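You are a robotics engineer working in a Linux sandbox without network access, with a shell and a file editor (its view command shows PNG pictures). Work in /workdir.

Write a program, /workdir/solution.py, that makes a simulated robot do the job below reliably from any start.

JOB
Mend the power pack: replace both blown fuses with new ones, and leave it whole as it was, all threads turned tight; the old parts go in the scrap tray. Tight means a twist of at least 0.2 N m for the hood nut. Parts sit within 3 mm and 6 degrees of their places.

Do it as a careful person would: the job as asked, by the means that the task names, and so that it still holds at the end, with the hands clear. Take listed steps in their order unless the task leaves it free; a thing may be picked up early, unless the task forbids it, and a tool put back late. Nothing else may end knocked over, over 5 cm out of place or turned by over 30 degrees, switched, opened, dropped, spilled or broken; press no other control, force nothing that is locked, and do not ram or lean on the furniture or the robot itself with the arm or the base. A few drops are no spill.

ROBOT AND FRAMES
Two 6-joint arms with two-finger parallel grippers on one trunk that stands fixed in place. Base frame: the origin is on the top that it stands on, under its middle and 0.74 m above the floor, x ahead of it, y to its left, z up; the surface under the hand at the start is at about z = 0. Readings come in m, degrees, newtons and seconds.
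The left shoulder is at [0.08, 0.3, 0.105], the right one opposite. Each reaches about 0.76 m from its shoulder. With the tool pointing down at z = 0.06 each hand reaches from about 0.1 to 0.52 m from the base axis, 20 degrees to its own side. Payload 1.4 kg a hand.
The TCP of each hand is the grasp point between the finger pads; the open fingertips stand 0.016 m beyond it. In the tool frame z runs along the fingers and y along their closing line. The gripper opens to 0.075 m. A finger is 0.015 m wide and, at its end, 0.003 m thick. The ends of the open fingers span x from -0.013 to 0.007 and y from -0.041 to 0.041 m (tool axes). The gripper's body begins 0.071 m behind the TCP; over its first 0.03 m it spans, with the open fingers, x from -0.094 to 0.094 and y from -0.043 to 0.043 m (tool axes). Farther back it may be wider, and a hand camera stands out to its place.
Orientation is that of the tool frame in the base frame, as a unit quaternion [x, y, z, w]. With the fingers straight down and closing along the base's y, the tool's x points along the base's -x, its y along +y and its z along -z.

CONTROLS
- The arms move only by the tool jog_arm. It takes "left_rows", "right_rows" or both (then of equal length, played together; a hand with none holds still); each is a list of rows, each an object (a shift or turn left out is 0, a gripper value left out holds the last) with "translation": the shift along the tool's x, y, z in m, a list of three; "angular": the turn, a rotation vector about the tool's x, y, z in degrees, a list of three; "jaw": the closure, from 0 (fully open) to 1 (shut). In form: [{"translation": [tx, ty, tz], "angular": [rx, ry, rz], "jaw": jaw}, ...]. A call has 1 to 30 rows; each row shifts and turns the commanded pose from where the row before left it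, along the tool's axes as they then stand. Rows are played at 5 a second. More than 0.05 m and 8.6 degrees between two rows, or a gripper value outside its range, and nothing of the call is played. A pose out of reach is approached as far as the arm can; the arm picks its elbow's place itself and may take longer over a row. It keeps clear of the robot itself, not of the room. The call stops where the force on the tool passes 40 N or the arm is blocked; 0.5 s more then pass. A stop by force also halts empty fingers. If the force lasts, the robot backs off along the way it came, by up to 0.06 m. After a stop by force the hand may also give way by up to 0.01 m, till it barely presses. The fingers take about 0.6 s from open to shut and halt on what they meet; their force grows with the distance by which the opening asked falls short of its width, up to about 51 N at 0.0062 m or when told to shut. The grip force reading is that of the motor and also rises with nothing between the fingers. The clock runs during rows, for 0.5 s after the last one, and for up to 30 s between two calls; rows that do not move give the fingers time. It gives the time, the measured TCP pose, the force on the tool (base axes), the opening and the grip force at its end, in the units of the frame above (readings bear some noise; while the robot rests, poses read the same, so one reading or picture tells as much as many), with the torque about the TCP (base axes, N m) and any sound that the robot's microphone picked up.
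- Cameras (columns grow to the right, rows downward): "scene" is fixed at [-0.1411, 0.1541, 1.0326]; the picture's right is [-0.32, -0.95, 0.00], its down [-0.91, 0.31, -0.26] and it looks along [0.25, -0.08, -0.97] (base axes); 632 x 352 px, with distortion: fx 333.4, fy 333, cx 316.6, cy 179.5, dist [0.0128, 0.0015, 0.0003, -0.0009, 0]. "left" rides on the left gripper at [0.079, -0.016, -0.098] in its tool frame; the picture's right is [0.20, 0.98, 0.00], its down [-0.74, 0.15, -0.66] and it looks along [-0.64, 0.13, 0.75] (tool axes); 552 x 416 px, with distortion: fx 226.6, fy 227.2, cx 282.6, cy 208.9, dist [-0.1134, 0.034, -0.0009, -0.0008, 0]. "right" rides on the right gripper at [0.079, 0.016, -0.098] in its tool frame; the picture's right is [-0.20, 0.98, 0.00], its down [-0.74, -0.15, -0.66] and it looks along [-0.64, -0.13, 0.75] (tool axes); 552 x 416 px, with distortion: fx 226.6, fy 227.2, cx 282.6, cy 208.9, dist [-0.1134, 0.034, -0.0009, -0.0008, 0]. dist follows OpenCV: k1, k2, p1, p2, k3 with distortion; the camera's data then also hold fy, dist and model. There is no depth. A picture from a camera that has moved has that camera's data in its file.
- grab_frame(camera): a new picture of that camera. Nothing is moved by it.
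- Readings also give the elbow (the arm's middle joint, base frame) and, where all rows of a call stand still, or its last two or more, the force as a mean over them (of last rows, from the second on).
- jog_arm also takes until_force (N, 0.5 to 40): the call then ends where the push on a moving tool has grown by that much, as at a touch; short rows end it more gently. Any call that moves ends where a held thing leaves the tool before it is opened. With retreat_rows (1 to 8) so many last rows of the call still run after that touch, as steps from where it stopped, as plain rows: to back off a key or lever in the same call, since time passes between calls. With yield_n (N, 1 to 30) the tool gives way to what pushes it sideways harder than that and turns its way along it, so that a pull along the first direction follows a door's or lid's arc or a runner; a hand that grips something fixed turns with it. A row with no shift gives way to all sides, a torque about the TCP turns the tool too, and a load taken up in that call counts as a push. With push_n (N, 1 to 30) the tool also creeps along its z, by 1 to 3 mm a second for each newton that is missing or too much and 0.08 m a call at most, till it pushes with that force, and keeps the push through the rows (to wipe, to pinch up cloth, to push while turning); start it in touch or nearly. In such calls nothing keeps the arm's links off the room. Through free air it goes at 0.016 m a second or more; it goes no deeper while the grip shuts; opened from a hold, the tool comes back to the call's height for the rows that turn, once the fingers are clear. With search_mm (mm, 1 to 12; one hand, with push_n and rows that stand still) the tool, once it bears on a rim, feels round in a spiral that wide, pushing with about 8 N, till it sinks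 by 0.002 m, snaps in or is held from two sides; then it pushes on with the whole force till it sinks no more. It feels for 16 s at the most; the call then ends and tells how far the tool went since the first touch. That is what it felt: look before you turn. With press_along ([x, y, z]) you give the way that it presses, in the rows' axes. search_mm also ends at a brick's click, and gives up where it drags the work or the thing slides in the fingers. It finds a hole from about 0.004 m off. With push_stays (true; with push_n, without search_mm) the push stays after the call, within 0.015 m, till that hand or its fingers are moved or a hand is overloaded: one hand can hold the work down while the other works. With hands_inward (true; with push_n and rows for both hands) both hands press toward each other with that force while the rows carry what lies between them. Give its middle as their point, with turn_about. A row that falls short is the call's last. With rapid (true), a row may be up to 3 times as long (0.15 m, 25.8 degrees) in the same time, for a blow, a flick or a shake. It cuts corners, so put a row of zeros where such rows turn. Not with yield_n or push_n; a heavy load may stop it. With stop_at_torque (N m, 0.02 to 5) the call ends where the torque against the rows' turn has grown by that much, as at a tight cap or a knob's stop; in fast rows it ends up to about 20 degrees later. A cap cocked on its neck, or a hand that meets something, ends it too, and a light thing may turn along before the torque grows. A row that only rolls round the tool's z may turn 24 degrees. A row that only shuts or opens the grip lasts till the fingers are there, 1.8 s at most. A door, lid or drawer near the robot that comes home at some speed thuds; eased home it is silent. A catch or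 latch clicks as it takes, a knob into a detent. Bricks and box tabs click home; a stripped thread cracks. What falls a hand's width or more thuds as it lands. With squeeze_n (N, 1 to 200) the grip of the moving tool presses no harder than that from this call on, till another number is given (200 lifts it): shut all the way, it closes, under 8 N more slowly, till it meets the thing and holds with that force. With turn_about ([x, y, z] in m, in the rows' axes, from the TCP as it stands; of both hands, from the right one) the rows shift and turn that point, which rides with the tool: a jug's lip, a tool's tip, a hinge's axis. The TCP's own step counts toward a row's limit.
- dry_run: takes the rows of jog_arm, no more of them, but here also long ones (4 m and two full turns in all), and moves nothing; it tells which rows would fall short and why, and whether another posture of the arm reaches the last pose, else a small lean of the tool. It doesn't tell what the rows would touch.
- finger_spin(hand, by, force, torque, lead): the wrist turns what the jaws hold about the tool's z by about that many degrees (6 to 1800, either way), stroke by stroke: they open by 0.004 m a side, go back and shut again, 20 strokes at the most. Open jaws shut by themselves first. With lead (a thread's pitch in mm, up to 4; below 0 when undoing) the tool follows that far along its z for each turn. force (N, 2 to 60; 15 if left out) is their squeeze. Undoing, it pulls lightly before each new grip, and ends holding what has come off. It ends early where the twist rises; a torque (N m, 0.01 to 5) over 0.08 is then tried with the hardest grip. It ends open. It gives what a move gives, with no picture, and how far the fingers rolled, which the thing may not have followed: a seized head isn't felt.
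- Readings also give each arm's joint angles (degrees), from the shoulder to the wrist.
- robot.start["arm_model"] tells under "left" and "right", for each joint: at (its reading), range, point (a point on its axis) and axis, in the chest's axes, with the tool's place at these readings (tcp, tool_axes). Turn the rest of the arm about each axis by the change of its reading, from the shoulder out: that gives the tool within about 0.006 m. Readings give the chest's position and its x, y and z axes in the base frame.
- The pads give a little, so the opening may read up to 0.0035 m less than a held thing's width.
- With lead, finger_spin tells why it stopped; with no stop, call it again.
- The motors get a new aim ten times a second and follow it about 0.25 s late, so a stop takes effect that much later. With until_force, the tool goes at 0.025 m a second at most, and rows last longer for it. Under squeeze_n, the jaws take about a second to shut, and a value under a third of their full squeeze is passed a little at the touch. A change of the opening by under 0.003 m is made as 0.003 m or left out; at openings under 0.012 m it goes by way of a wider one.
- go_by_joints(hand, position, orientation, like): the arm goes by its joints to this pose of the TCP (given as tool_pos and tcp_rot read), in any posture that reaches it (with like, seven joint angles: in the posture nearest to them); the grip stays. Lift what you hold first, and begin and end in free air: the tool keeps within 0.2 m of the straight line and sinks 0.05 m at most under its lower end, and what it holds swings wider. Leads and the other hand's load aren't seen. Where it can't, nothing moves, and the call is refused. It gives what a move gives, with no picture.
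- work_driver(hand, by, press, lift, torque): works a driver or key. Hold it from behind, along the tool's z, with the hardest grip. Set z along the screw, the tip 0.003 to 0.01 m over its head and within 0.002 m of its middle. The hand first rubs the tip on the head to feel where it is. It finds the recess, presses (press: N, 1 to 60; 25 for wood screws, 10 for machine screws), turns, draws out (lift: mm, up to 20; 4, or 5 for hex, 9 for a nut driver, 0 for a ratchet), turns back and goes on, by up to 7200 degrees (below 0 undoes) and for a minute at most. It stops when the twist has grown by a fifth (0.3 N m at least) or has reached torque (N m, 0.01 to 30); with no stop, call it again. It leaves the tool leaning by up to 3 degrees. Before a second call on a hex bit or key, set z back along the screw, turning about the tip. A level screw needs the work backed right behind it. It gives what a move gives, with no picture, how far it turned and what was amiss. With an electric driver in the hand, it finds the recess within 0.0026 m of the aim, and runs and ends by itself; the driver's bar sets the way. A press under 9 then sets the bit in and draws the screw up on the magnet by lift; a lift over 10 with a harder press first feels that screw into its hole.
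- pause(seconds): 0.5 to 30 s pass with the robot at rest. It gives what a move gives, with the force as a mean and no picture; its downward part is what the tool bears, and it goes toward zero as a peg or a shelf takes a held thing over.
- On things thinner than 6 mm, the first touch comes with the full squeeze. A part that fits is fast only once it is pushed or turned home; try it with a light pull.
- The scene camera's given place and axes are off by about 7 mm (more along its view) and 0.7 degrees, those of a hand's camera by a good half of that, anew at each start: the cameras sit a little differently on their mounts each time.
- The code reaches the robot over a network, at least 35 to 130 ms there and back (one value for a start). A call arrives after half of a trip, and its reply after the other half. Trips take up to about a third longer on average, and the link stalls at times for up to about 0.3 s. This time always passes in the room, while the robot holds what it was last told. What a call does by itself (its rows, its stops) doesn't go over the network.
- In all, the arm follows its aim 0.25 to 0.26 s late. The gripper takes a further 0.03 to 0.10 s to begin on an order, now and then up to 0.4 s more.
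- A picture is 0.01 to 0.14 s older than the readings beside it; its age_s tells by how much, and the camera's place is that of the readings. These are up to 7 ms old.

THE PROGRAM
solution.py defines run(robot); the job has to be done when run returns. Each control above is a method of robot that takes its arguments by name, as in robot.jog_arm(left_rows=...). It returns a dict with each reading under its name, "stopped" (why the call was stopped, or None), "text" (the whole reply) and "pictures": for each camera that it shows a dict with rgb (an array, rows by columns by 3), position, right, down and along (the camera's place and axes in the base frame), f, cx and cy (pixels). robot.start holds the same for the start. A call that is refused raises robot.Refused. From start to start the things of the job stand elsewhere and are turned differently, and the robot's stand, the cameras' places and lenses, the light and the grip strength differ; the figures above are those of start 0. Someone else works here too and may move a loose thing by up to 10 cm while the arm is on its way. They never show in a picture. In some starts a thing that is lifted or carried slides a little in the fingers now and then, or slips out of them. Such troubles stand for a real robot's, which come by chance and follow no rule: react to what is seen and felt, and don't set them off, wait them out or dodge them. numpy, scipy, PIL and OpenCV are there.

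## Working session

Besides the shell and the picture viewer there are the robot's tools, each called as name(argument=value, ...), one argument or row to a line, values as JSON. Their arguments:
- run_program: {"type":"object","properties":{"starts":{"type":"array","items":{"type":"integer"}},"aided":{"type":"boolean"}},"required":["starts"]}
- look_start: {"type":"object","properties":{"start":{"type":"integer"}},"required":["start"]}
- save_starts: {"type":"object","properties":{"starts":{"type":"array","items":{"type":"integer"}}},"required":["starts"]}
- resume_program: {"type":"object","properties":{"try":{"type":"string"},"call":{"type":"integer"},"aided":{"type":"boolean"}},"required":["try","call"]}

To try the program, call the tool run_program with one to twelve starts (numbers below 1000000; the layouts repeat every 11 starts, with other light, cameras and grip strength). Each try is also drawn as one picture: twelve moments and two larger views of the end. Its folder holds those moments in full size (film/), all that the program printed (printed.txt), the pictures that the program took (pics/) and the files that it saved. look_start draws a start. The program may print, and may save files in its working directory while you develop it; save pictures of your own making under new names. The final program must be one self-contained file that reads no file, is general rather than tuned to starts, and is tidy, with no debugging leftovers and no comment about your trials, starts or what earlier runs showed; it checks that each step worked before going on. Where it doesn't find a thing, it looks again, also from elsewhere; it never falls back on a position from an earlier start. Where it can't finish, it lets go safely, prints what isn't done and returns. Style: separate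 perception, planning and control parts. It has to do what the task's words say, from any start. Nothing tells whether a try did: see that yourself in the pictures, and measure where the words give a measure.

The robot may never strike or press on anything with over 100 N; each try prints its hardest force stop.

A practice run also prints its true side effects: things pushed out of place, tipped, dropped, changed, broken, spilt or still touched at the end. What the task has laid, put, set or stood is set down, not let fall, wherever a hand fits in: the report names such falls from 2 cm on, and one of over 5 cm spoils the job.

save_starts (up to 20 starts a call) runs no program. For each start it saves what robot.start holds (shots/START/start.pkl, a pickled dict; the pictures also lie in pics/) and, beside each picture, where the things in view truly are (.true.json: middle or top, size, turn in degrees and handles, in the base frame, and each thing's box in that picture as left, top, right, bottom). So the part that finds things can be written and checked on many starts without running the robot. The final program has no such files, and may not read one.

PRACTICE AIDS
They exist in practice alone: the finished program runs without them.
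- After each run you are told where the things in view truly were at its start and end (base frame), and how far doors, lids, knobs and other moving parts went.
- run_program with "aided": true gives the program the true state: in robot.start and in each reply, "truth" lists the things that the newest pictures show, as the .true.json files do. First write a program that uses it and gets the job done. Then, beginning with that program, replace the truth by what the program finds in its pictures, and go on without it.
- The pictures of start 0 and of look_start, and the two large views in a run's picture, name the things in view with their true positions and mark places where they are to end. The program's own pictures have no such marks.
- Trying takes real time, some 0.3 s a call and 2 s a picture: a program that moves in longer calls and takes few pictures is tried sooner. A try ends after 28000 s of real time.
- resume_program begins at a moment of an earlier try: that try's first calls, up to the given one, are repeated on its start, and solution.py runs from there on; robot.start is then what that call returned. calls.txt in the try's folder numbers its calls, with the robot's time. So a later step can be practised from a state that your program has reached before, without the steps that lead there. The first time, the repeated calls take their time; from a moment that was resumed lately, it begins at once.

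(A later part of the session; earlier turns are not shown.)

```bash
cd /workdir/src; cat p2_perception.py | head -c 29000
```

```text
# ======================================================================================
# Perception: from pictures to poses
# ======================================================================================

def stated_camera_pose(picture):
    axes = np.stack([picture["right"], picture["down"], picture["along"]], 1)
    return frame(picture["position"], Rotation.from_matrix(axes).as_matrix())


@functools.cache
def pixel_rays(shape, lens, distortion):
    """The line of sight of each pixel in the camera's frame, as three rows."""
    pixels = np.indices(shape, np.float32)[::-1].reshape(2, -1).T
    ideal = cv2.undistortPoints(pixels[:, None].copy(), np.reshape(lens, (3, 3)), np.array(distortion))[:, 0]
    return np.vstack([ideal.T, np.ones(len(ideal), np.float32)])


class View:
    """A picture and the pose of its camera. `blocked` marks where something known hides the view."""

    def __init__(self, picture, pose, tint=1.0):
        self.rgb = np.minimum(picture["rgb"] / tint, 255).astype(np.float32)
        self.pose = pose
        self.lens = np.array([[picture["f"], 0, picture["cx"]], [0, picture["fy"], picture["cy"]], [0, 0, 1]])
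        self.distortion = np.asarray(picture["dist"], float)
        self.blocked = np.zeros(self.rgb.shape[:2], np.uint8)

    @property
    def eye(self):
        return self.pose[:3, 3]

    def block(self, parts):
        rays = pixel_rays(self.blocked.shape, tuple(self.lens.ravel()), tuple(self.distortion))
        for corners in parts:
            faces = ConvexHull(np.vstack([np.zeros(3), apply(inverse(self.pose), corners)])).equations
            through_eye = faces[np.abs(faces[:, 3]) < 1e-9, :3].astype(np.float32)
            self.blocked |= (through_eye @ rays < 0).all(0).reshape(self.blocked.shape)
        self.blocked = cv2.dilate(self.blocked, np.ones((3, 3), np.uint8))

    def behind(self, parts):
        """A copy of the view that has these convex parts blocked as well."""
        view = copy.copy(self)
        view.blocked = self.blocked.copy()
        view.block(parts)
        return view

    def project(self, points):
        seen = (points - self.eye) @ self.pose[:3, :3]
        x, y = (np.clip(seen[..., i] / np.maximum(seen[..., 2], 1e-4), -4, 4) for i in (0, 1))
        k1, k2, p1, p2, k3 = self.distortion
        r2 = x * x + y * y
        gain = 1 + r2 * (k1 + r2 * (k2 + r2 * k3))
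        bent = np.stack([x * gain + 2 * p1 * x * y + p2 * (r2 + 2 * x * x),
                         y * gain + p1 * (r2 + 2 * y * y) + 2 * p2 * x * y], -1)
        return bent * np.diag(self.lens)[:2] + self.lens[:2, 2]

    def at_height(self, point, height):
        """Where the line of sight through a point is at this height."""
        return self.eye + (point - self.eye) * (height - self.eye[2]) / (point[2] - self.eye[2])

    def sees(self, pixels):
        return sample(self.blocked, pixels, outside=1) == 0

    def smooth(self, sigma=0.5):
        return cv2.GaussianBlur(self.rgb, (0, 0), sigma)


def sample(image, pixels, outside=np.nan):
    return map_coordinates(image, [pixels[..., 1], pixels[..., 0]], order=1, cval=outside, output=float)


class Plan:
    """A level grid of cells over a rectangle, on which views are laid out as seen from above."""

    def __init__(self, low, high, height, step):
        self.step = step
        xs, ys = (np.arange(a, b + step / 2, step) for a, b in zip(low[:2], high[:2]))
        self.points = np.stack([*np.meshgrid(xs, ys), np.full((len(ys), len(xs)), height)], -1)

    @classmethod
    def around(cls, point, radius, step):
        return cls(point - radius, point + radius, point[2], step)

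    def lay_out(self, view):
        """The view's colour at each cell, and whether the cell is seen at all."""
        pixels = view.project(self.points).astype(np.float32)
        rgb = cv2.remap(view.rgb, pixels, None, cv2.INTER_LINEAR, borderMode=cv2.BORDER_REPLICATE)
        hidden = cv2.remap(view.blocked, pixels, None, cv2.INTER_NEAREST, borderValue=1)
        return rgb, hidden == 0

    def match(self, evidence, inside, arounds, radius, yaws=(0,), scales=(1.0,)):
        """Places for a shape, the best first: where the evidence inside it exceeds that in each area around it.

        `inside` and the `arounds` tell for points (x, y) of the shape's frame whether they count.
        Yields the score, the pose and the scale."""
        reach = int(radius / self.step)
        across, along = np.mgrid[-reach:reach + 1, -reach:reach + 1][::-1] * self.step
        evidence = evidence.astype(np.float32)
        variants = list(itertools.product(yaws, scales))
        best, chosen = np.full(evidence.shape, -np.inf, np.float32), np.zeros(evidence.shape, int)
        for index, (yaw, scale) in enumerate(variants):
            cos, sin, _ = heading(yaw) / scale
            x, y = across * cos + along * sin, along * cos - across * sin
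            inner = inside(x, y)
            kernels = (inner / inner.sum() - outer / outer.sum() for outer in (around(x, y) & ~inner for around in arounds))
            scores = np.min([cv2.filter2D(evidence, -1, kernel.astype(np.float32), borderType=cv2.BORDER_CONSTANT)
                             for kernel in kernels], 0)
            chosen[scores > best] = index
            best = np.maximum(best, scores)
        while True:
            cell = np.unravel_index(best.argmax(), best.shape)
            yaw, scale = variants[chosen[cell]]
            yield best[cell], level(self.points[cell], yaw), scale
            cv2.circle(best, (int(cell[1]), int(cell[0])), reach // 2, -1e9, -1)


def rectangle(half_x, half_y, at_x=0.0, at_y=0.0):
    return lambda x, y: (np.abs(x - at_x) < half_x) & (np.abs(y - at_y) < half_y)


def ring(inner, outer):
    return lambda x, y: (np.hypot(x, y) >= inner) & (np.hypot(x, y) < outer)


def ramp(values, low, high):
    return np.clip((values - low) / (high - low), 0, 1)


# ---- fitting a model's edges to a picture --------------------------------------------

def edge(start, end, count, darker):
    """Samples of a straight edge: each a point, the edge's direction and the way to its darker side."""
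    start, end = np.asarray(start, float), np.asarray(end, float)
    return np.array([[start + (end - start) * (i + 0.5) / count, unit(end - start), darker] for i in range(count)])


def project_edges(view, edges, pose):
    """The edge samples in the picture, with normals that point to the darker side."""
    pixels = view.project(apply(pose, edges[:, 0]))
    along, darker = (view.project(apply(pose, edges[:, 0] + 1e-4 * edges[:, i])) - pixels for i in (1, 2))
    normals = unit(along)[:, ::-1] * [-1, 1]
    return pixels, normals * np.sign((darker * normals).sum(1))[:, None]


def trace(image, pixels, normals, reach):
    """Where a grey image falls, or a colour image changes, most steeply along each normal, and by how much a pixel."""
    offsets = np.arange(-reach - 1, reach + 1.01, 0.25)
    lines = pixels[:, None] + offsets[None, :, None] * normals[:, None]
    values = np.array([sample(channel, lines) for channel in np.atleast_3d(image).transpose(2, 0, 1)])
    falls, offsets = np.nan_to_num(values[..., :-4] - values[..., 4:]), offsets[2:-2]
    falls = falls[0] if image.ndim == 2 else np.linalg.norm(falls, axis=0)
    rows, peak = np.arange(len(pixels)), falls[:, 1:-1].argmax(1) + 1
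    height = falls[rows, peak]
    near = np.clip(peak[:, None] + np.arange(-4, 5), 0, len(offsets) - 1)
    weights = np.maximum(falls[rows[:, None], near] - 0.4 * height[:, None], 0)
    shift = (weights * offsets[near]).sum(1) / np.maximum(weights.sum(1), 1e-9)
    is_peak = (height >= falls[rows, peak - 1]) & (height >= falls[rows, peak + 1])
    return pixels + normals * shift[:, None], height * is_peak


def fit_edges(view, image, edges, guess, freedom, reaches, contrast, pivot=None, keep=None):
    """The pose near the guess at which the model's edges lie on the image's.

    `freedom` is how far the guess may be off along and about its own axes, turning about the pivot.
    Returns the pose and, for each edge sample, how many pixels from its place it was found."""
    centre = guess if pivot is None else frame(pivot, guess[:3, :3])
    freedom = np.asarray(freedom, float)

    def posed(change):
        shift, rotation = np.split(change * freedom, 2)
        return centre @ frame(shift, turn(rotation)) @ inverse(centre) @ guess

    def misses(change):
        return ((view.project(apply(posed(change), edges[:, 0])) - found) * normals).sum(1)

    def costs(change, scale):
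        """Edges that are far off count for little; the guess always counts."""
        miss = misses(change)[used] / scale
        return np.append(scale * np.sign(miss) * np.sqrt(np.log1p(miss ** 2)), 0.3 * change)

    change = np.zeros(6)
    for reach in reaches:
        pixels, normals = project_edges(view, edges, posed(change))
        found, strength = trace(image, pixels, normals, reach)
        used = (strength > contrast) & view.sees(found)
        if keep is not None:
            used &= keep(found, normals)
        change = least_squares(costs, change, args=(0.15 * reach + 0.1,), max_nfev=20).x
    return posed(change), np.where(used, np.abs(misses(change)), np.inf)


def hues(rgb):
    """Two channels that shade doesn't change, and the brightness."""
    red, green, blue = np.log(np.moveaxis(rgb, -1, 0) + 10)
    return np.stack([(red - blue) / 2, green - (red + blue) / 2, 0.3 * green], -1)


def edge_image(view, kind):
    """The channels in which a thing's outline shows best."""
    rgb = view.smooth()
    if kind == "nut":
        return (rgb[..., :1] - rgb[..., 2:]) / 200
    return rgb / 200 if kind == "blown fuse" else hues(rgb)  # a blown fuse's dark sides mirror the ground's hue


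def outline(view, corners, pose):
    """Edge samples around a convex shape, as the view sees it at this pose."""
    pixels = view.project(apply(pose, corners))
    hull = cv2.convexHull(pixels.astype(np.float32), returnPoints=False).ravel()
    return np.concatenate([edge(corners[a], corners[b], 1 + int(np.linalg.norm(pixels[a] - pixels[b]) / 2), corners.mean(0) - corners[a])
                           for a, b in zip(hull, np.roll(hull, 1))])


def fit_shape(view, kind, guess, freedom, reaches=(4, 3, 2, 1.5)):
    """The pose at which a thing fills its outline, and the share of the visible outline that bears it out."""
    edges = np.concatenate([outline(view, corners, guess) for corners in SHAPES[kind]])
    pose, misses = fit_edges(view, edge_image(view, kind), edges, guess, freedom, reaches, 0.025)
    visible = view.sees(view.project(apply(pose, edges[:, 0])))
    return pose, (misses < 0.8).sum() / max(visible.sum(), 0.5 * len(edges))


def best_fit(view, kind, guess, freedom, along=X, spread=(0, 0.003, -0.003, 0.006, -0.006)):
    """The best of the fits that begin at several points along one of the thing's axes."""
    return max((fit_shape(view, kind, guess @ frame(by * along), freedom) for by in spread), key=lambda fit: fit[1])


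# ---- the hand's own camera -----------------------------------------------------------

def finger_edges(opening, camera_y):
    """The fingers' outline as the hand's camera sees it."""
    lines = [((5.8, 0.5, 15.6), (6.4, 1.8, 15.6), 2, -Z), ((6.5, 3.3, 12.7), (6.4, 6.8, -6.8), 8, -Y),
             ((6.6, 10.8, -19.4), (6.4, 22.5, -47.1), 14, -Y), ((-9.6, -0.2, 10), (-48.7, 2.3, -32.5), 14, Y)]
    edges = []
    for side in (1, -1):
        mirror, jaw = np.array([1, side, 1]), side * (opening / 2 + 0.0004) * Y
        inner_face_shows = side * camera_y - opening / 2 < -0.012
        edges += [edge(mirror * start / 1e3 + jaw, mirror * end / 1e3 + jaw, count, mirror * darker)
                  for start, end, count, darker in lines[:4 if inner_face_shows else 3]]
    return np.concatenate(edges)


def calibrate_mount(picture, opening, stated):
    """The camera's pose in the tool frame, from where the fingers are in its picture."""
    view = View(picture, stated)
    image = view.smooth(0.6).max(2)
    edges = finger_edges(opening, stated[1, 3])
    _, normals = project_edges(view, edges, np.eye(4))
    shifts = lattice((-0.009, -0.009, -0.018), (0.009, 0.009, 0.018), (0.001, 0.001, 0.002)) @ stated[:3, :3].T
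    pixels = view.project(edges[None, :, 0] + shifts[:, None])
    outside, inside = (np.log(sample(image, pixels + side * 2.5 * normals, 0) + 40) for side in (-1, 1))
    guess = frame(shifts[np.clip(outside - inside, -0.3, 0.3).mean(1).argmax()])
    fingers, _ = fit_edges(view, image, edges, guess, [0.003] * 3 + [0.15] * 3, (4, 2, 2), 4, pivot=view.eye)
    return inverse(fingers) @ stated


def camera_tint(picture, opening, mount):
    """The camera's colour cast, from how the grey hand looks in its picture."""
    view = View(picture, mount)
    view.block(hand_parts(opening))
    hand = view.rgb[cv2.erode(view.blocked, np.ones((15, 15), np.uint8)) > 0]
    low, high = np.percentile(hand.sum(1), (20, 85))
    grey = hand[(hand.sum(1) > low) & (hand.sum(1) < high)].mean(0)
    return grey / grey.max()


# ---- the pack ------------------------------------------------------------------------

def slot_edges():
    near, far = SLOT_SPAN
    edges = []
    for x, side in itertools.product((np.arange(SLOTS) - SLOTS // 2) * SLOT_PITCH, (1, -1)):
        for flank in (1, -1):
            at = x + flank * SLOT_WIDTH / 2
            edges.append(edge((at, side * (near + 0.002), HOOD_TOP), (at, side * (far - 0.002), HOOD_TOP), 5, -flank * X))
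        for y, inward in ((side * near, side * Y), (side * far, -side * Y)):
            edges.append(edge((x - 0.001, y, HOOD_TOP), (x + 0.001, y, HOOD_TOP), 1, inward))
    return np.concatenate(edges)


def on_slots(x, y):
    in_row = (np.abs(x) < SLOTS * SLOT_PITCH / 2) & (np.abs(np.abs(y) - np.mean(SLOT_SPAN)) < np.ptp(SLOT_SPAN) / 2)
    return in_row & (np.abs((x + SLOT_PITCH / 2) % SLOT_PITCH - SLOT_PITCH / 2) < 0.0015)


def find_hood(view, guess, radius=0.03, turns=8):
    """The hood's pose by its two rows of slots, within this far and this many degrees of the guess."""
    plan = Plan.around(apply(guess, HOOD_TOP * Z), radius + 0.075, 0.0007)
    rgb, seen = plan.lay_out(view)
    blue = rgb[..., 2]
    filled = cv2.morphologyEx(blue, cv2.MORPH_CLOSE, cv2.getStructuringElement(cv2.MORPH_ELLIPSE, (9, 9)))
    grooves = np.clip((filled - blue) / (filled + 10), 0, 0.3) * seen
    yaws = yaw_of(guess) + np.arange(-turns, turns + 0.1, 2)
    _, top, scale = next(plan.match(grooves, on_slots, [rectangle(0.06, 0.056)], 0.09, yaws, np.arange(0.88, 1.13, 0.02)))
    top[:3, 3] = view.eye + (top[:3, 3] - view.eye) / scale
    image, edges = np.log(view.smooth()[..., 2] + 10), slot_edges()
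    pose, misses = fit_edges(view, image, edges, top @ frame(-HOOD_TOP * Z), [0.02] * 3 + [5] * 3,
                             (3, 3, 3, 2, 2, 1.5, 1.5), 0.08, pivot=top[:3, 3])
    visible = view.sees(view.project(apply(pose, edges[:, 0])))
    return pose if (misses < 0.5).sum() > max(70, 0.55 * visible.sum()) else None


def greenness(rgb):
    return (rgb[..., 1] - np.maximum(rgb[..., 0], rgb[..., 2])) / (rgb[..., 1] + 10)


def boardness(rgb):
    return ramp(greenness(rgb), 0.1, 0.25)


def rim_edges():
    """Where the open pack's green board meets its pale rim."""
    a, b = BOARD_HALF
    return np.concatenate([edge((0.003 - a, side * b, DECK), (a - 0.003, side * b, DECK), 50, -side * Y) for side in (1, -1)]
                          + [edge((side * a, 0.003 - b, DECK), (side * a, b - 0.003, DECK), 34, -side * X) for side in (1, -1)])


def clip_edges():
    """The tops of the four brass clips, each a U that opens toward the middle of its holder."""
    lines = [((22.7, 0.8), (22.7, 7.5), 4, X), ((19.5, 0), (19.5, 4.5), 3, -X), ((12, 8.3), (21.7, 8.3), 5, Y),
             ((12, 5.5), (18.5, 5.5), 4, -Y), ((11, 6.2), (11, 7.6), 1, -X)]
    mirrors = [np.array([x, y, 1]) for x in (1, -1) for y in (1, -1)]
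    return np.concatenate([edge(*(holder + mirror * (*point, 1.5) / 1e3 for point in (start, end)), count, mirror * darker)
                           for holder in HOLDERS for mirror in mirrors for start, end, count, darker in lines])


def find_board(view, guess):
    """The open pack's pose by the rim of its board and by its clips."""
    rgb, rim = view.smooth(), rim_edges()
    green, brass = greenness(rgb), brassiness(rgb)
    edges = np.concatenate([rim, clip_edges()])
    on_rim, along_pack = np.arange(len(edges)) < len(rim), np.abs(edges[:, 1, 0]) > 0.5

    def has_its_colour(pixels, normals):
        return np.where(on_rim, sample(green, pixels + 3.5 * normals, 0) > 0.12, sample(brass, pixels - 1.5 * normals, 0) > 0.3)

    pose, misses = fit_edges(view, 2 * rgb[..., 0] - rgb[..., 2], edges, guess, [0.003] * 3 + [0.15, 0.15, 0.6], (11, 7, 5, 3, 2, 2), 12,
                             pivot=view.eye, keep=has_its_colour)
    return pose if (misses[along_pack] < 0.6).sum() >= 25 and (misses[~along_pack] < 0.6).sum() >= 12 else None


def calibrate_joints(sightings, pack):
    """Sets the arms' joint offsets so that all sightings agree on one level pack; returns its pose.

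    A sighting is an arm's kinematics, its tool's pose as read and the tool's true pose in the pack's frame."""
    arms = list(dict.fromkeys(kinematics for kinematics, _, _ in sightings))
    usual = np.tile([1.0, 1.0, 1.0, 2.0, 2.0, 2.0], len(arms))

    def misses(unknowns):
        placed = level((*unknowns[:2], 0), unknowns[2])
        for kinematics, offsets in zip(arms, unknowns[3:].reshape(-1, 6)):
            kinematics.offsets = offsets
        errors = [unknowns[3:] / usual]
        for kinematics, read, on_pack in sightings:
            believed, seen = kinematics.true_pose(read), placed @ on_pack
            errors += [(believed[:3, 3] - seen[:3, 3]) / 0.001, turn_between(seen, believed) / 0.35]
        return np.concatenate(errors)

    start = np.concatenate([pack[:2, 3], [yaw_of(pack)], np.zeros(len(usual))])
    best = least_squares(misses, start, x_scale=[0.01, 0.01, 1, *usual], loss="soft_l1").x
    misses(best)
    return level((*best[:2], 0), best[2])


# ---- the table -----------------------------------------------------------------------

def brassiness(rgb):
    red, green, blue = np.moveaxis(rgb, -1, 0) + 10
    return ramp((green - blue) / green, 0.3, 0.45) * (red > 0.95 * green) * (red < 1.7 * green)


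def redness(rgb):
    red, green, blue = np.moveaxis(rgb, -1, 0) + 10
    return ramp((red - green) / red, 0.1, 0.3) * ramp(blue / green, 0.72, 0.82)


def woodenness(rgb):
    red, green, blue = np.moveaxis(rgb, -1, 0) + 10
    return ramp((red - green) / red, 0.05, 0.12) * ramp((green - blue) / green, 0.12, 0.2)


def blueness(rgb):
    red, _, blue = np.moveaxis(rgb, -1, 0) + 10
    return ramp((blue - red) / blue, 0.1, 0.25)


def tableness(rgb):
    """How much a colour is that of the blue mat or of the green table top."""
    red, green, blue = np.moveaxis(rgb, -1, 0) + 10
    return np.maximum(blueness(rgb), ramp(1 - (red + blue) / (2 * green), 0.04, 0.1))


class TableMap:
    """The table as seen from above: for each cell the median colour of all views that show it."""

    def __init__(self, views):
        self.plan = Plan((-0.2, -0.6), (0.5, 0.6), 0.0, 0.003)
        layers = np.ma.array([np.ma.array(rgb, mask=np.dstack([~seen] * 3)) for rgb, seen in map(self.plan.lay_out, views)])
        self.rgb = np.ma.median(layers, axis=0).filled(0)
        bare = cv2.medianBlur((tableness(self.rgb) > 0.5).astype(np.uint8), 9)
        self.bare_within = cv2.distanceTransform(np.pad(bare, 1), cv2.DIST_L2, 5)[1:-1, 1:-1] * self.plan.step

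    def bare_around(self, points):
        """How far the table is bare around each point."""
        return sample(self.bare_within, (points - self.plan.points[0, 0])[..., :2] / self.plan.step, outside=0)

    def find_leaflet(self):
        """By the white margin along its foot."""
        white = (1 - tableness(self.rgb)) * ramp(self.rgb.min(2), 70, 120) - tableness(self.rgb)
        half = LEAFLET_WIDTH / 2
        score, pose, _ = next(self.plan.match(
            white, rectangle(half, 0.006, 0, 0.006), [lambda x, y: rectangle(half + 0.02, 0.016, 0, -0.004)(x, y)], 0.24, range(-150, -29, 2)))
        return pose if score > 0.8 else None


def find_slab(view, evidence, half, height, near, radius, blur=0.0):
    """The score and the pose (on the table) of the best rectangle of this colour and size in a view."""
    plan = Plan.around(np.append(near[:2], height), radius + half.max(), 0.002)
    rgb, seen = plan.lay_out(view)

    def border(x, y):
        return rectangle(*half + blur + 0.01)(x, y) & ~rectangle(*half + blur)(x, y)

    score, pose, _ = next(plan.match((2 * evidence(rgb) - 1) * seen, rectangle(*half), [border], 0.115, range(0, 180, 3)))
    return score / 2, shifted(pose, -height * Z)


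def find_tray(view):
    """The certainty and the pose of the scrap tray."""
    score, guess = find_slab(view, redness, TRAY_HALF, TRAY_RIM * 0.7, view.eye, 0.22, blur=0.005)
    pose, share = fit_shape(view, "tray", guess, ON_THE_LEVEL, reaches=(12, 8, 5, 3, 2)) if score > 0.4 else (guess, 0.0)
    return score * (1 + share) / 2, pose


# ---- small things --------------------------------------------------------------------

ON_THE_LEVEL = (0.004, 0.004, 0, 0, 0, 10)  # how a thing is free to move in a fit
SURE = 0.5  # the certainty from which a sighting of a nut or a fuse counts


def spot_nuts(view, centre, radius):
    """Likely nuts at the centre's height, as (score, pose)."""
    plan = Plan.around(centre, radius + NUT_RADIUS, 0.0015)
    rgb, seen = plan.lay_out(view)
    places = plan.match(brassiness(rgb) * seen, ring(0.005, NUT_RADIUS), [ring(0.018, 0.026)], 0.04)
    return [place[:2] for place in itertools.takewhile(lambda place: place[0] > 0.4, places)]


def spot_fuses(view, centre, radius):
    """Likely fuses at the centre's height, as (score, pose). They are greyer than their ground."""
    plan = Plan.around(centre, radius + FUSE_LENGTH / 2, 0.0015)
    rgb, seen = plan.lay_out(view)
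    ground = cv2.medianBlur(rgb.astype(np.uint8), 31).astype(np.float32)
    colour, ground_colour = (np.linalg.norm(hues(image)[..., :2] - (0.025, 0), axis=-1) for image in (rgb, ground))
    evidence = np.where(seen, ramp(1 - colour / np.maximum(ground_colour, 0.08), 0.25, 0.6), 0.2)
    flanks = [rectangle(0.016, 0.002, 0, side * 0.0095) for side in (1, -1)]
    ends = [rectangle(0.003, 0.005, side * 0.027) for side in (1, -1)]
    places = plan.match(evidence, rectangle(0.019, 0.004), flanks + ends, 0.036, range(0, 180, 10))
    return [place[:2] for place in itertools.takewhile(lambda place: place[0] > 0.3, places)]


def fuse_kind(view, pose):
    """A new fuse has a body that is brighter than its ground, a blown one a much darker one."""
    body = lattice((-0.006, -0.002, 0), (0.006, 0.002, 0), 0.001)
    ground = lattice((-0.02, -0.015, 0), (0.02, 0.015, 0), (0.002, 1, 1))
    body, ground = (np.median(sample(view.rgb.max(2), view.project(apply(pose, points)), 0)) for points in (body, ground))
    return "new fuse" if body > 1.05 * ground else "blown fuse" if body < 0.7 * ground else None


def fit_rims(view, guess):
    """A new fuse's pose, corrected along its length by the rims of its caps, and whether those show."""
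    eye = apply(inverse(guess), view.eye)
    near = np.sign(eye[0]) * X
    arc = np.array([turn(angle * X) @ unit(eye * [0, 1, 1]) * FUSE_RADIUS for angle in range(-45, 46, 10)])
    rims = np.array([arc - 0.0104 * near, arc + 0.0104 * near, arc + 0.0197 * near, 0.019 * near - arc])
    slides = np.arange(-0.008, 0.0081, 0.0001)
    before, after = (view.project(apply(guess, rims + (slides[:, None, None, None] + by) * X)) for by in (-0.0004, 0.0004))
    channels = np.log(view.smooth() + 10).transpose(2, 0, 1)
    steps = np.linalg.norm([sample(channel, before, 0) - sample(channel, after, 0) for channel in channels], axis=0)
    scores = np.sqrt(np.minimum(steps, 0.35).mean(2)).mean(1) ** 2
    best = (scores - 4 * np.abs(slides)).argmax()
    return (guess @ frame(slides[best] * X), True) if scores[best] > 0.14 else (guess, False)


def find_small(view, kind, centre, radius):
    """The nuts or fuses that lie at the centre's height, as (certainty, pose)."""
    if kind == "nut":
        fits = [(score, *fit_shape(view, kind, pose, ON_THE_LEVEL)) for score, pose in spot_nuts(view, centre, radius)[:6]]
    else:
        spotted = [(score, pose) for score, pose in spot_fuses(view, centre, radius) if fuse_kind(view, pose) == kind]
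        fits = [(score, *best_fit(view, kind, pose, ON_THE_LEVEL, spread=(0, 0.003, -0.003))) for score, pose in spotted[:6]]
    return [(score * share, fit_rims(view, pose)[0] if kind == "new fuse" else pose) for score, pose, share in fits]


def find_pack(views):
    """The closed pack, by a pair of nuts with the hood's slots between them."""
    nuts = [(score, pose[:3, 3], view) for view in views for score, pose in spot_nuts(view, np.append(view.eye[:2], STUD_TOP), 0.3)]
    span = np.linalg.norm(STUDS[1] - STUDS[0])
    pairs = [(a, b) for a, b in itertools.permutations(nuts, 2) if abs(np.linalg.norm(b[1] - a[1]) - span) < 0.04]
    pairs.sort(key=lambda pair: -2 * pair[0][0] - pair[1][0] - (pair[0][2] is pair[1][2]))
    for (_, a, view), (_, b, _) in pairs[:24]:
        hood = find_hood(view, level((*(a + span / 2 * unit(b - a))[:2], 0), np.degrees(np.arctan2(b[1] - a[1], b[0] - a[0]))))
        if hood is not None:
            return levelled(hood)
    return None


def clips_seen(view, pack):
    """How much brass there is where the open pack has its fuse clips."""
    clips = [holder + side * 0.015 * X + lattice((-0.005, -0.008, 0), (0.005, 0.008, 0), 0.001) for holder in HOLDERS for side in (1, -1)]
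    return sample(brassiness(view.rgb), view.project(apply(pack, np.vstack(clips))), 0).mean()


def shows_new_fuse(view, pose):
    """Whether the white body of a new fuse is at this pose."""
    body, ground = (view.project(apply(pose, lattice((-0.007, y - 0.001, z), (0.007, y + 0.001, z), 0.001)))
                    for y, z in ((0, 0), (0.02, DECK - pose[2, 3])))
    return np.median(sample(view.rgb.min(2), body, 0)) > 1.5 * np.median(sample(view.rgb.min(2), ground, 255))


# ---- what is where -------------------------------------------------------------------


@dataclass(eq=False)
class Thing:
    kind: str  # "nut", "hood", "blown fuse" or "new fuse"
    pose: np.ndarray = field(default_factory=frame)
    place: str = None  # "pack" (mounted), "hand" or the surface that it lies on; None while that isn't known
    seat: np.ndarray = field(default_factory=frame)  # where it is mounted, in the pack's frame
    tried: list = field(default_factory=list)  # the arms and yaws of the grasps that haven't got it
    spots: list = field(default_factory=list)  # where it has been set down


@dataclass
class World:
    """What is known of the table. The fixtures are poses, or None while they haven't been seen."""
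    pack: np.ndarray = None
    tray: np.ndarray = None
    rest: np.ndarray = None
    leaflet: np.ndarray = None  # at the middle of its front foot, with y toward its back
    table: TableMap = None
    things: list = field(default_factory=list)

    def all(self, kind):
        return [thing for thing in self.things if thing.kind == kind]

    @property
    def hood(self):
        return self.all("hood")[0]

    def obstacles(self, without=(), floor=0.0):
        """All that a hand working on a surface at this height has to keep off."""
        found = FURNITURE + FOOT_PLATES
        if self.pack is not None:
            found += [block(self.pack, PACK_HALF, 0, DECK), box(self.pack, (-0.064, 0.018, 0), (0.08, 0.052, 0.084))]
            found += [block(self.pack @ frame(stud), (0.004, 0.004), -0.06, 0) for stud in STUDS]
            found += [block(self.pack @ frame(holder), (0.022, 0.008), -0.02, 0.002) for holder in HOLDERS]
        if self.tray is not None:
            for axis, side in itertools.product((0, 1), (1, -1)):
                wall = TRAY_HALF.copy()
                wall[axis] = 0.003
                found.append(block(self.tray @ frame(np.eye(3)[axis] * side * (TRAY_HALF[axis] - 0.003)), wall, 0, TRAY_RIM))
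        if self.rest is not None:
            found += [block(self.rest @ frame(cradle), (0.003, 0.01), 0, REST_TOP) for cradle in CRADLES]
            if floor < REST_BASE / 2:
                found.append(block(self.rest, REST_HALF, 0, REST_BASE))
        if self.leaflet is not None:
            board, half = self.leaflet @ frame(rotation=turn(-LEAFLET_LEAN * X)), LEAFLET_WIDTH / 2 + 0.012
            found.append(box(board, (-half, -0.008, 0), (half, 0.2, LEAFLET_LENGTH)))
        return found + [part for thing in self.things if thing.place and thing not in without for part in boxes_of(thing)]

    def screens(self, height=0.0):
        """The
```

```bash
cd /workdir/src; cat p2_perception.py | tail -c +29001; cd /workdir/tmp; cat t71.py; cat lg.py
```

```text
 corners of all that is tall enough to hide things lying at this height."""
        ball = unit(lattice((-1, -1, -1), (1, 1, 1), 1))
        rods = [np.vstack([start + radius * ball, end + radius * ball]) for start, end, radius in TRUNK]
        small = self.all("nut") + self.all("new fuse") + self.all("blown fuse")
        return rods + [corners for corners in map(corners_of, self.obstacles(small)) if corners[:, 2].max() > height + 0.03]

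    def surfaces(self):
        """Where a loose thing can lie, as {name: (pose, half size)}, the highest first."""
        hood = self.hood
        tops = {"hood": (hood.pose if hood.place in ("pack", "table") else None, HOOD_TOP, PACK_HALF),
                "board": (self.pack if hood.place != "pack" else None, DECK, BOARD_HALF - 0.003),
                "rest": (self.rest, REST_BASE, REST_HALF), "tray": (self.tray, TRAY_FLOOR, TRAY_HALF),
                "table": (TABLE_MIDDLE, 0.0, TABLE_HALF)}
        return {name: (shifted(pose, height * Z), half) for name, (pose, height, half) in tops.items() if pose is not None}

    def locate(self, view, kind, near, radius):
        """The nuts or fuses that a view shows within this radius of a pose, as (certainty, pose, surface)."""
        surfaces = {name: (shifted(top, HEIGHT_AT_REST[kind] * Z), half) for name, (top, half) in self.surfaces().items()}

        def surface_under(pose):
            return next((name for name, (top, half) in surfaces.items() if (np.abs((inverse(top) @ pose)[:2, 3]) < half).all()), None)

        found = []
        for name, (top, half) in surfaces.items():
            size = np.linalg.norm(half)
            if apart(top, near) < radius + size:
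                centre, reach = (top, size) if size < radius else (levelled(near, top[2, 3]), radius)
                seen = find_small(view.behind(self.screens(top[2, 3] - HEIGHT_AT_REST[kind])), kind, centre[:3, 3], reach)
                found += [(certainty, pose, name) for certainty, pose in seen
                          if surface_under(pose) == name and apart(pose, near) < radius]
        return found

    def sees(self, thing, views, radius=None):
        """Notes where these views show a loose thing, if they do: anywhere, or within a radius of where it was."""
        if thing.kind == "hood":
            return self.sees_loose_hood(views[0])
        others = [other.pose for other in self.all(thing.kind) if other is not thing and other.place]
        found = []
        for view in views:
            for certainty, pose, surface in self.locate(view, thing.kind, thing.pose if radius else view.pose, radius or 0.28):
                expected = thing.place is not None and apart(pose, thing.pose) < 0.006
                if certainty + 0.23 * expected > SURE and all(apart(frame(view.at_height(pose[:3, 3], other[2, 3])), other) > 0.014 for other in others):
                    found.append((certainty + 0.3 * expected, pose, surface))
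        if not found:
            return False
        _, pose, thing.place = max(found, key=lambda entry: entry[0])
        thing.pose = level(pose[:3, 3], yaw_of(thing.pose)) if thing.kind == "nut" else aligned(pose, thing.pose)
        for stud in STUDS if thing.kind == "nut" else ():
            if thing.place in ("hood", "board") and apart(pose, self.pack @ frame(stud)) < 0.01:
                thing.pose, thing.place = levelled(self.pack @ frame(stud), NUT_FREE), "pack"
        return True

    def hides(self, view, thing):
        """Whether something tall stands between the camera and where a thing is thought to be."""
        view = view.behind(self.screens(thing.pose[2, 3] - HEIGHT_AT_REST[thing.kind]))
        return thing.kind != "hood" and view.sees(view.project(corners_of(boxes_of(thing)[0]))).mean() < 0.7

    def sees_loose_hood(self, view):
        """Notes whether the hood lies on the table, has fallen back into its seat or is askew on top of something."""
        hood, on_table = self.hood, HEIGHT_AT_REST["hood"]
        heights = (hood.pose[2, 3],) if hood.place else (on_table, on_table / 2, 0.0)
        sought = (find_hood(view, levelled(hood.pose, height), *reach) for reach in ((0.03, 8), (0.16, 46)) for height in heights)
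        pose = next((pose for pose in sought if pose is not None), None)
        if pose is None:
            return False
        if tilt_of(pose) < 5 and pose[2, 3] < on_table + 0.01:
            hood.pose, hood.place = levelled(pose, on_table), "table"
        elif tilt_of(pose) < 3 and apart(pose, self.pack) < 0.012 and abs(pose[2, 3]) < 0.007:
            self.mount(hood, hood.seat)
        else:
            hood.pose, hood.place = pose, "askew"
        return True

    def sees_tray(self, views):
        """Notes where these views show the tray, if they do. What lies in it has moved with it."""
        certainty, tray = max((find_tray(view.behind(self.screens())) for view in views), key=lambda found: found[0])
        if certainty < 0.5:
            return False
        if self.tray is not None:
            tray = aligned(tray, self.tray)
            self.move_things(("tray",), tray @ inverse(self.tray))
        self.tray = tray
        return True

    def sight_pack(self, view, far=False):
        """The pack's pose in this view, by its hood or its board, or None. It is sought near where it was, or farther off."""
        view = view.behind([corners_of(boxes_of(thing)[0]) for thing in self.things if thing.place == "hand"])
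        if self.hood.place == "pack":
            pose = find_hood(view, self.pack, *((0.14, 46) if far else (0.02, 4)))
        else:
            _, guess = find_slab(view, boardness, BOARD_HALF, DECK, self.pack[:3, 3], 0.12) if far else (None, self.pack)
            pose = find_board(view, aligned(guess, self.pack))
        if pose is not None:
            self.move_things(("pack", "board"), levelled(pose) @ inverse(self.pack))
            self.pack = levelled(pose)
        return pose

    def move_things(self, places, motion):
        for thing in self.things:
            if thing.place in places:
                thing.pose = motion @ thing.pose

    def mount(self, thing, seat):
        thing.seat, thing.pose, thing.place = seat, self.pack @ seat, "pack"

    def turn_pack_round(self):
        """The pack's front is where its back was taken to be."""
        self.pack = self.pack @ HALF_TURN
        for thing in self.things:
            thing.seat = HALF_TURN @ thing.seat

    def free_seats(self, seats, but):
        """Those of these places on the pack that no other thing is mounted in."""
        taken = [thing.pose for thing in self.things if thing.place == "pack" and thing not in (but, self.hood)]
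        return [seat for seat in seats if all(apart(self.pack @ seat, pose) > 0.02 for pose in taken)]


import sys,re,glob
for run in sys.argv[1:]:
  for f in sorted(glob.glob('/workdir/runs/%s*/log.txt'%run)):
    L=open(f).read().split('\n');n=0;cur=[];step=0;g=''
    for l in L:
        m=re.match(r'#(\d+) (\w)',l)
        if m: n=int(m.group(1));side=m.group(2)
        if l.startswith('====='): step=int(l.split()[1])
        if step not in (8,9): continue
        if 'approach ->' in l: g=re.sub(r'width=0.0|Grasp|[a-z]+=|\'| \d+\.\d+s|[(),]','',l.split('->')[1]).replace('0.0 ','0 ')
        if 'grip<take_hold' in l: cur=['#%d'%n,g.strip(),re.search(r'\((.*?) y',l).group(1),re.search(r'w[\d.]+',l).group(0)]
        if 'best_fit new fuse' in l and cur: cur.append('m'+re.search(r'\[\s*(\S+)',l).group(1)+'/'+l.split()[-1])
        if 'clip along' in l: cur.append('[%s %s %s]'%tuple(l.split()[2::2]))
        if 'snap' in l: cur.append('SNAP')
        if 'release<set_down' in l: print(f[-10:-8],*cur,'PARK',re.search(r'\((.*?) y',l).group(1));cur=[]
        if 'PRINT' in l: cur.append('!!'+l.split(':')[-1][:26])
        if 'push_in ->' in l: print(f[-10:-8],*cur,'OK');cur=[]
    if cur: print(f[-10:-8],*cur)
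# usage: lg.py RUN_start from to [exclude-regex]
import sys,re,glob
f=glob.glob('/workdir/runs/'+sys.argv[1].replace(':','_start')+'/log.txt')[0];a,b=int(sys.argv[2]),int(sys.argv[3]);n=0
ex=sys.argv[4] if len(sys.argv)>4 else r'settle<|dry:|look \d|TRUTH|slide_of'
for l in open(f):
    m=re.match(r'#(\d+)|   look (\d+)',l)
    if m: n=int(m.group(1) or m.group(2))
    if a<=n<=b and not re.search(ex,l):
        l=re.sub(r'stopped in row.*?: (.{22}).*',r'STOP \1',l.rstrip());l=re.sub(r' \d+\.\d\ds$','',l)
        l=l.replace('press<move<','mv<').replace('go<try_to_go<','go<').replace('press<','').replace('<insert_fuse','').replace(' | yaw',' y').replace(' tilt ',' t').replace('   ',' ')
        print(l[:150])
```

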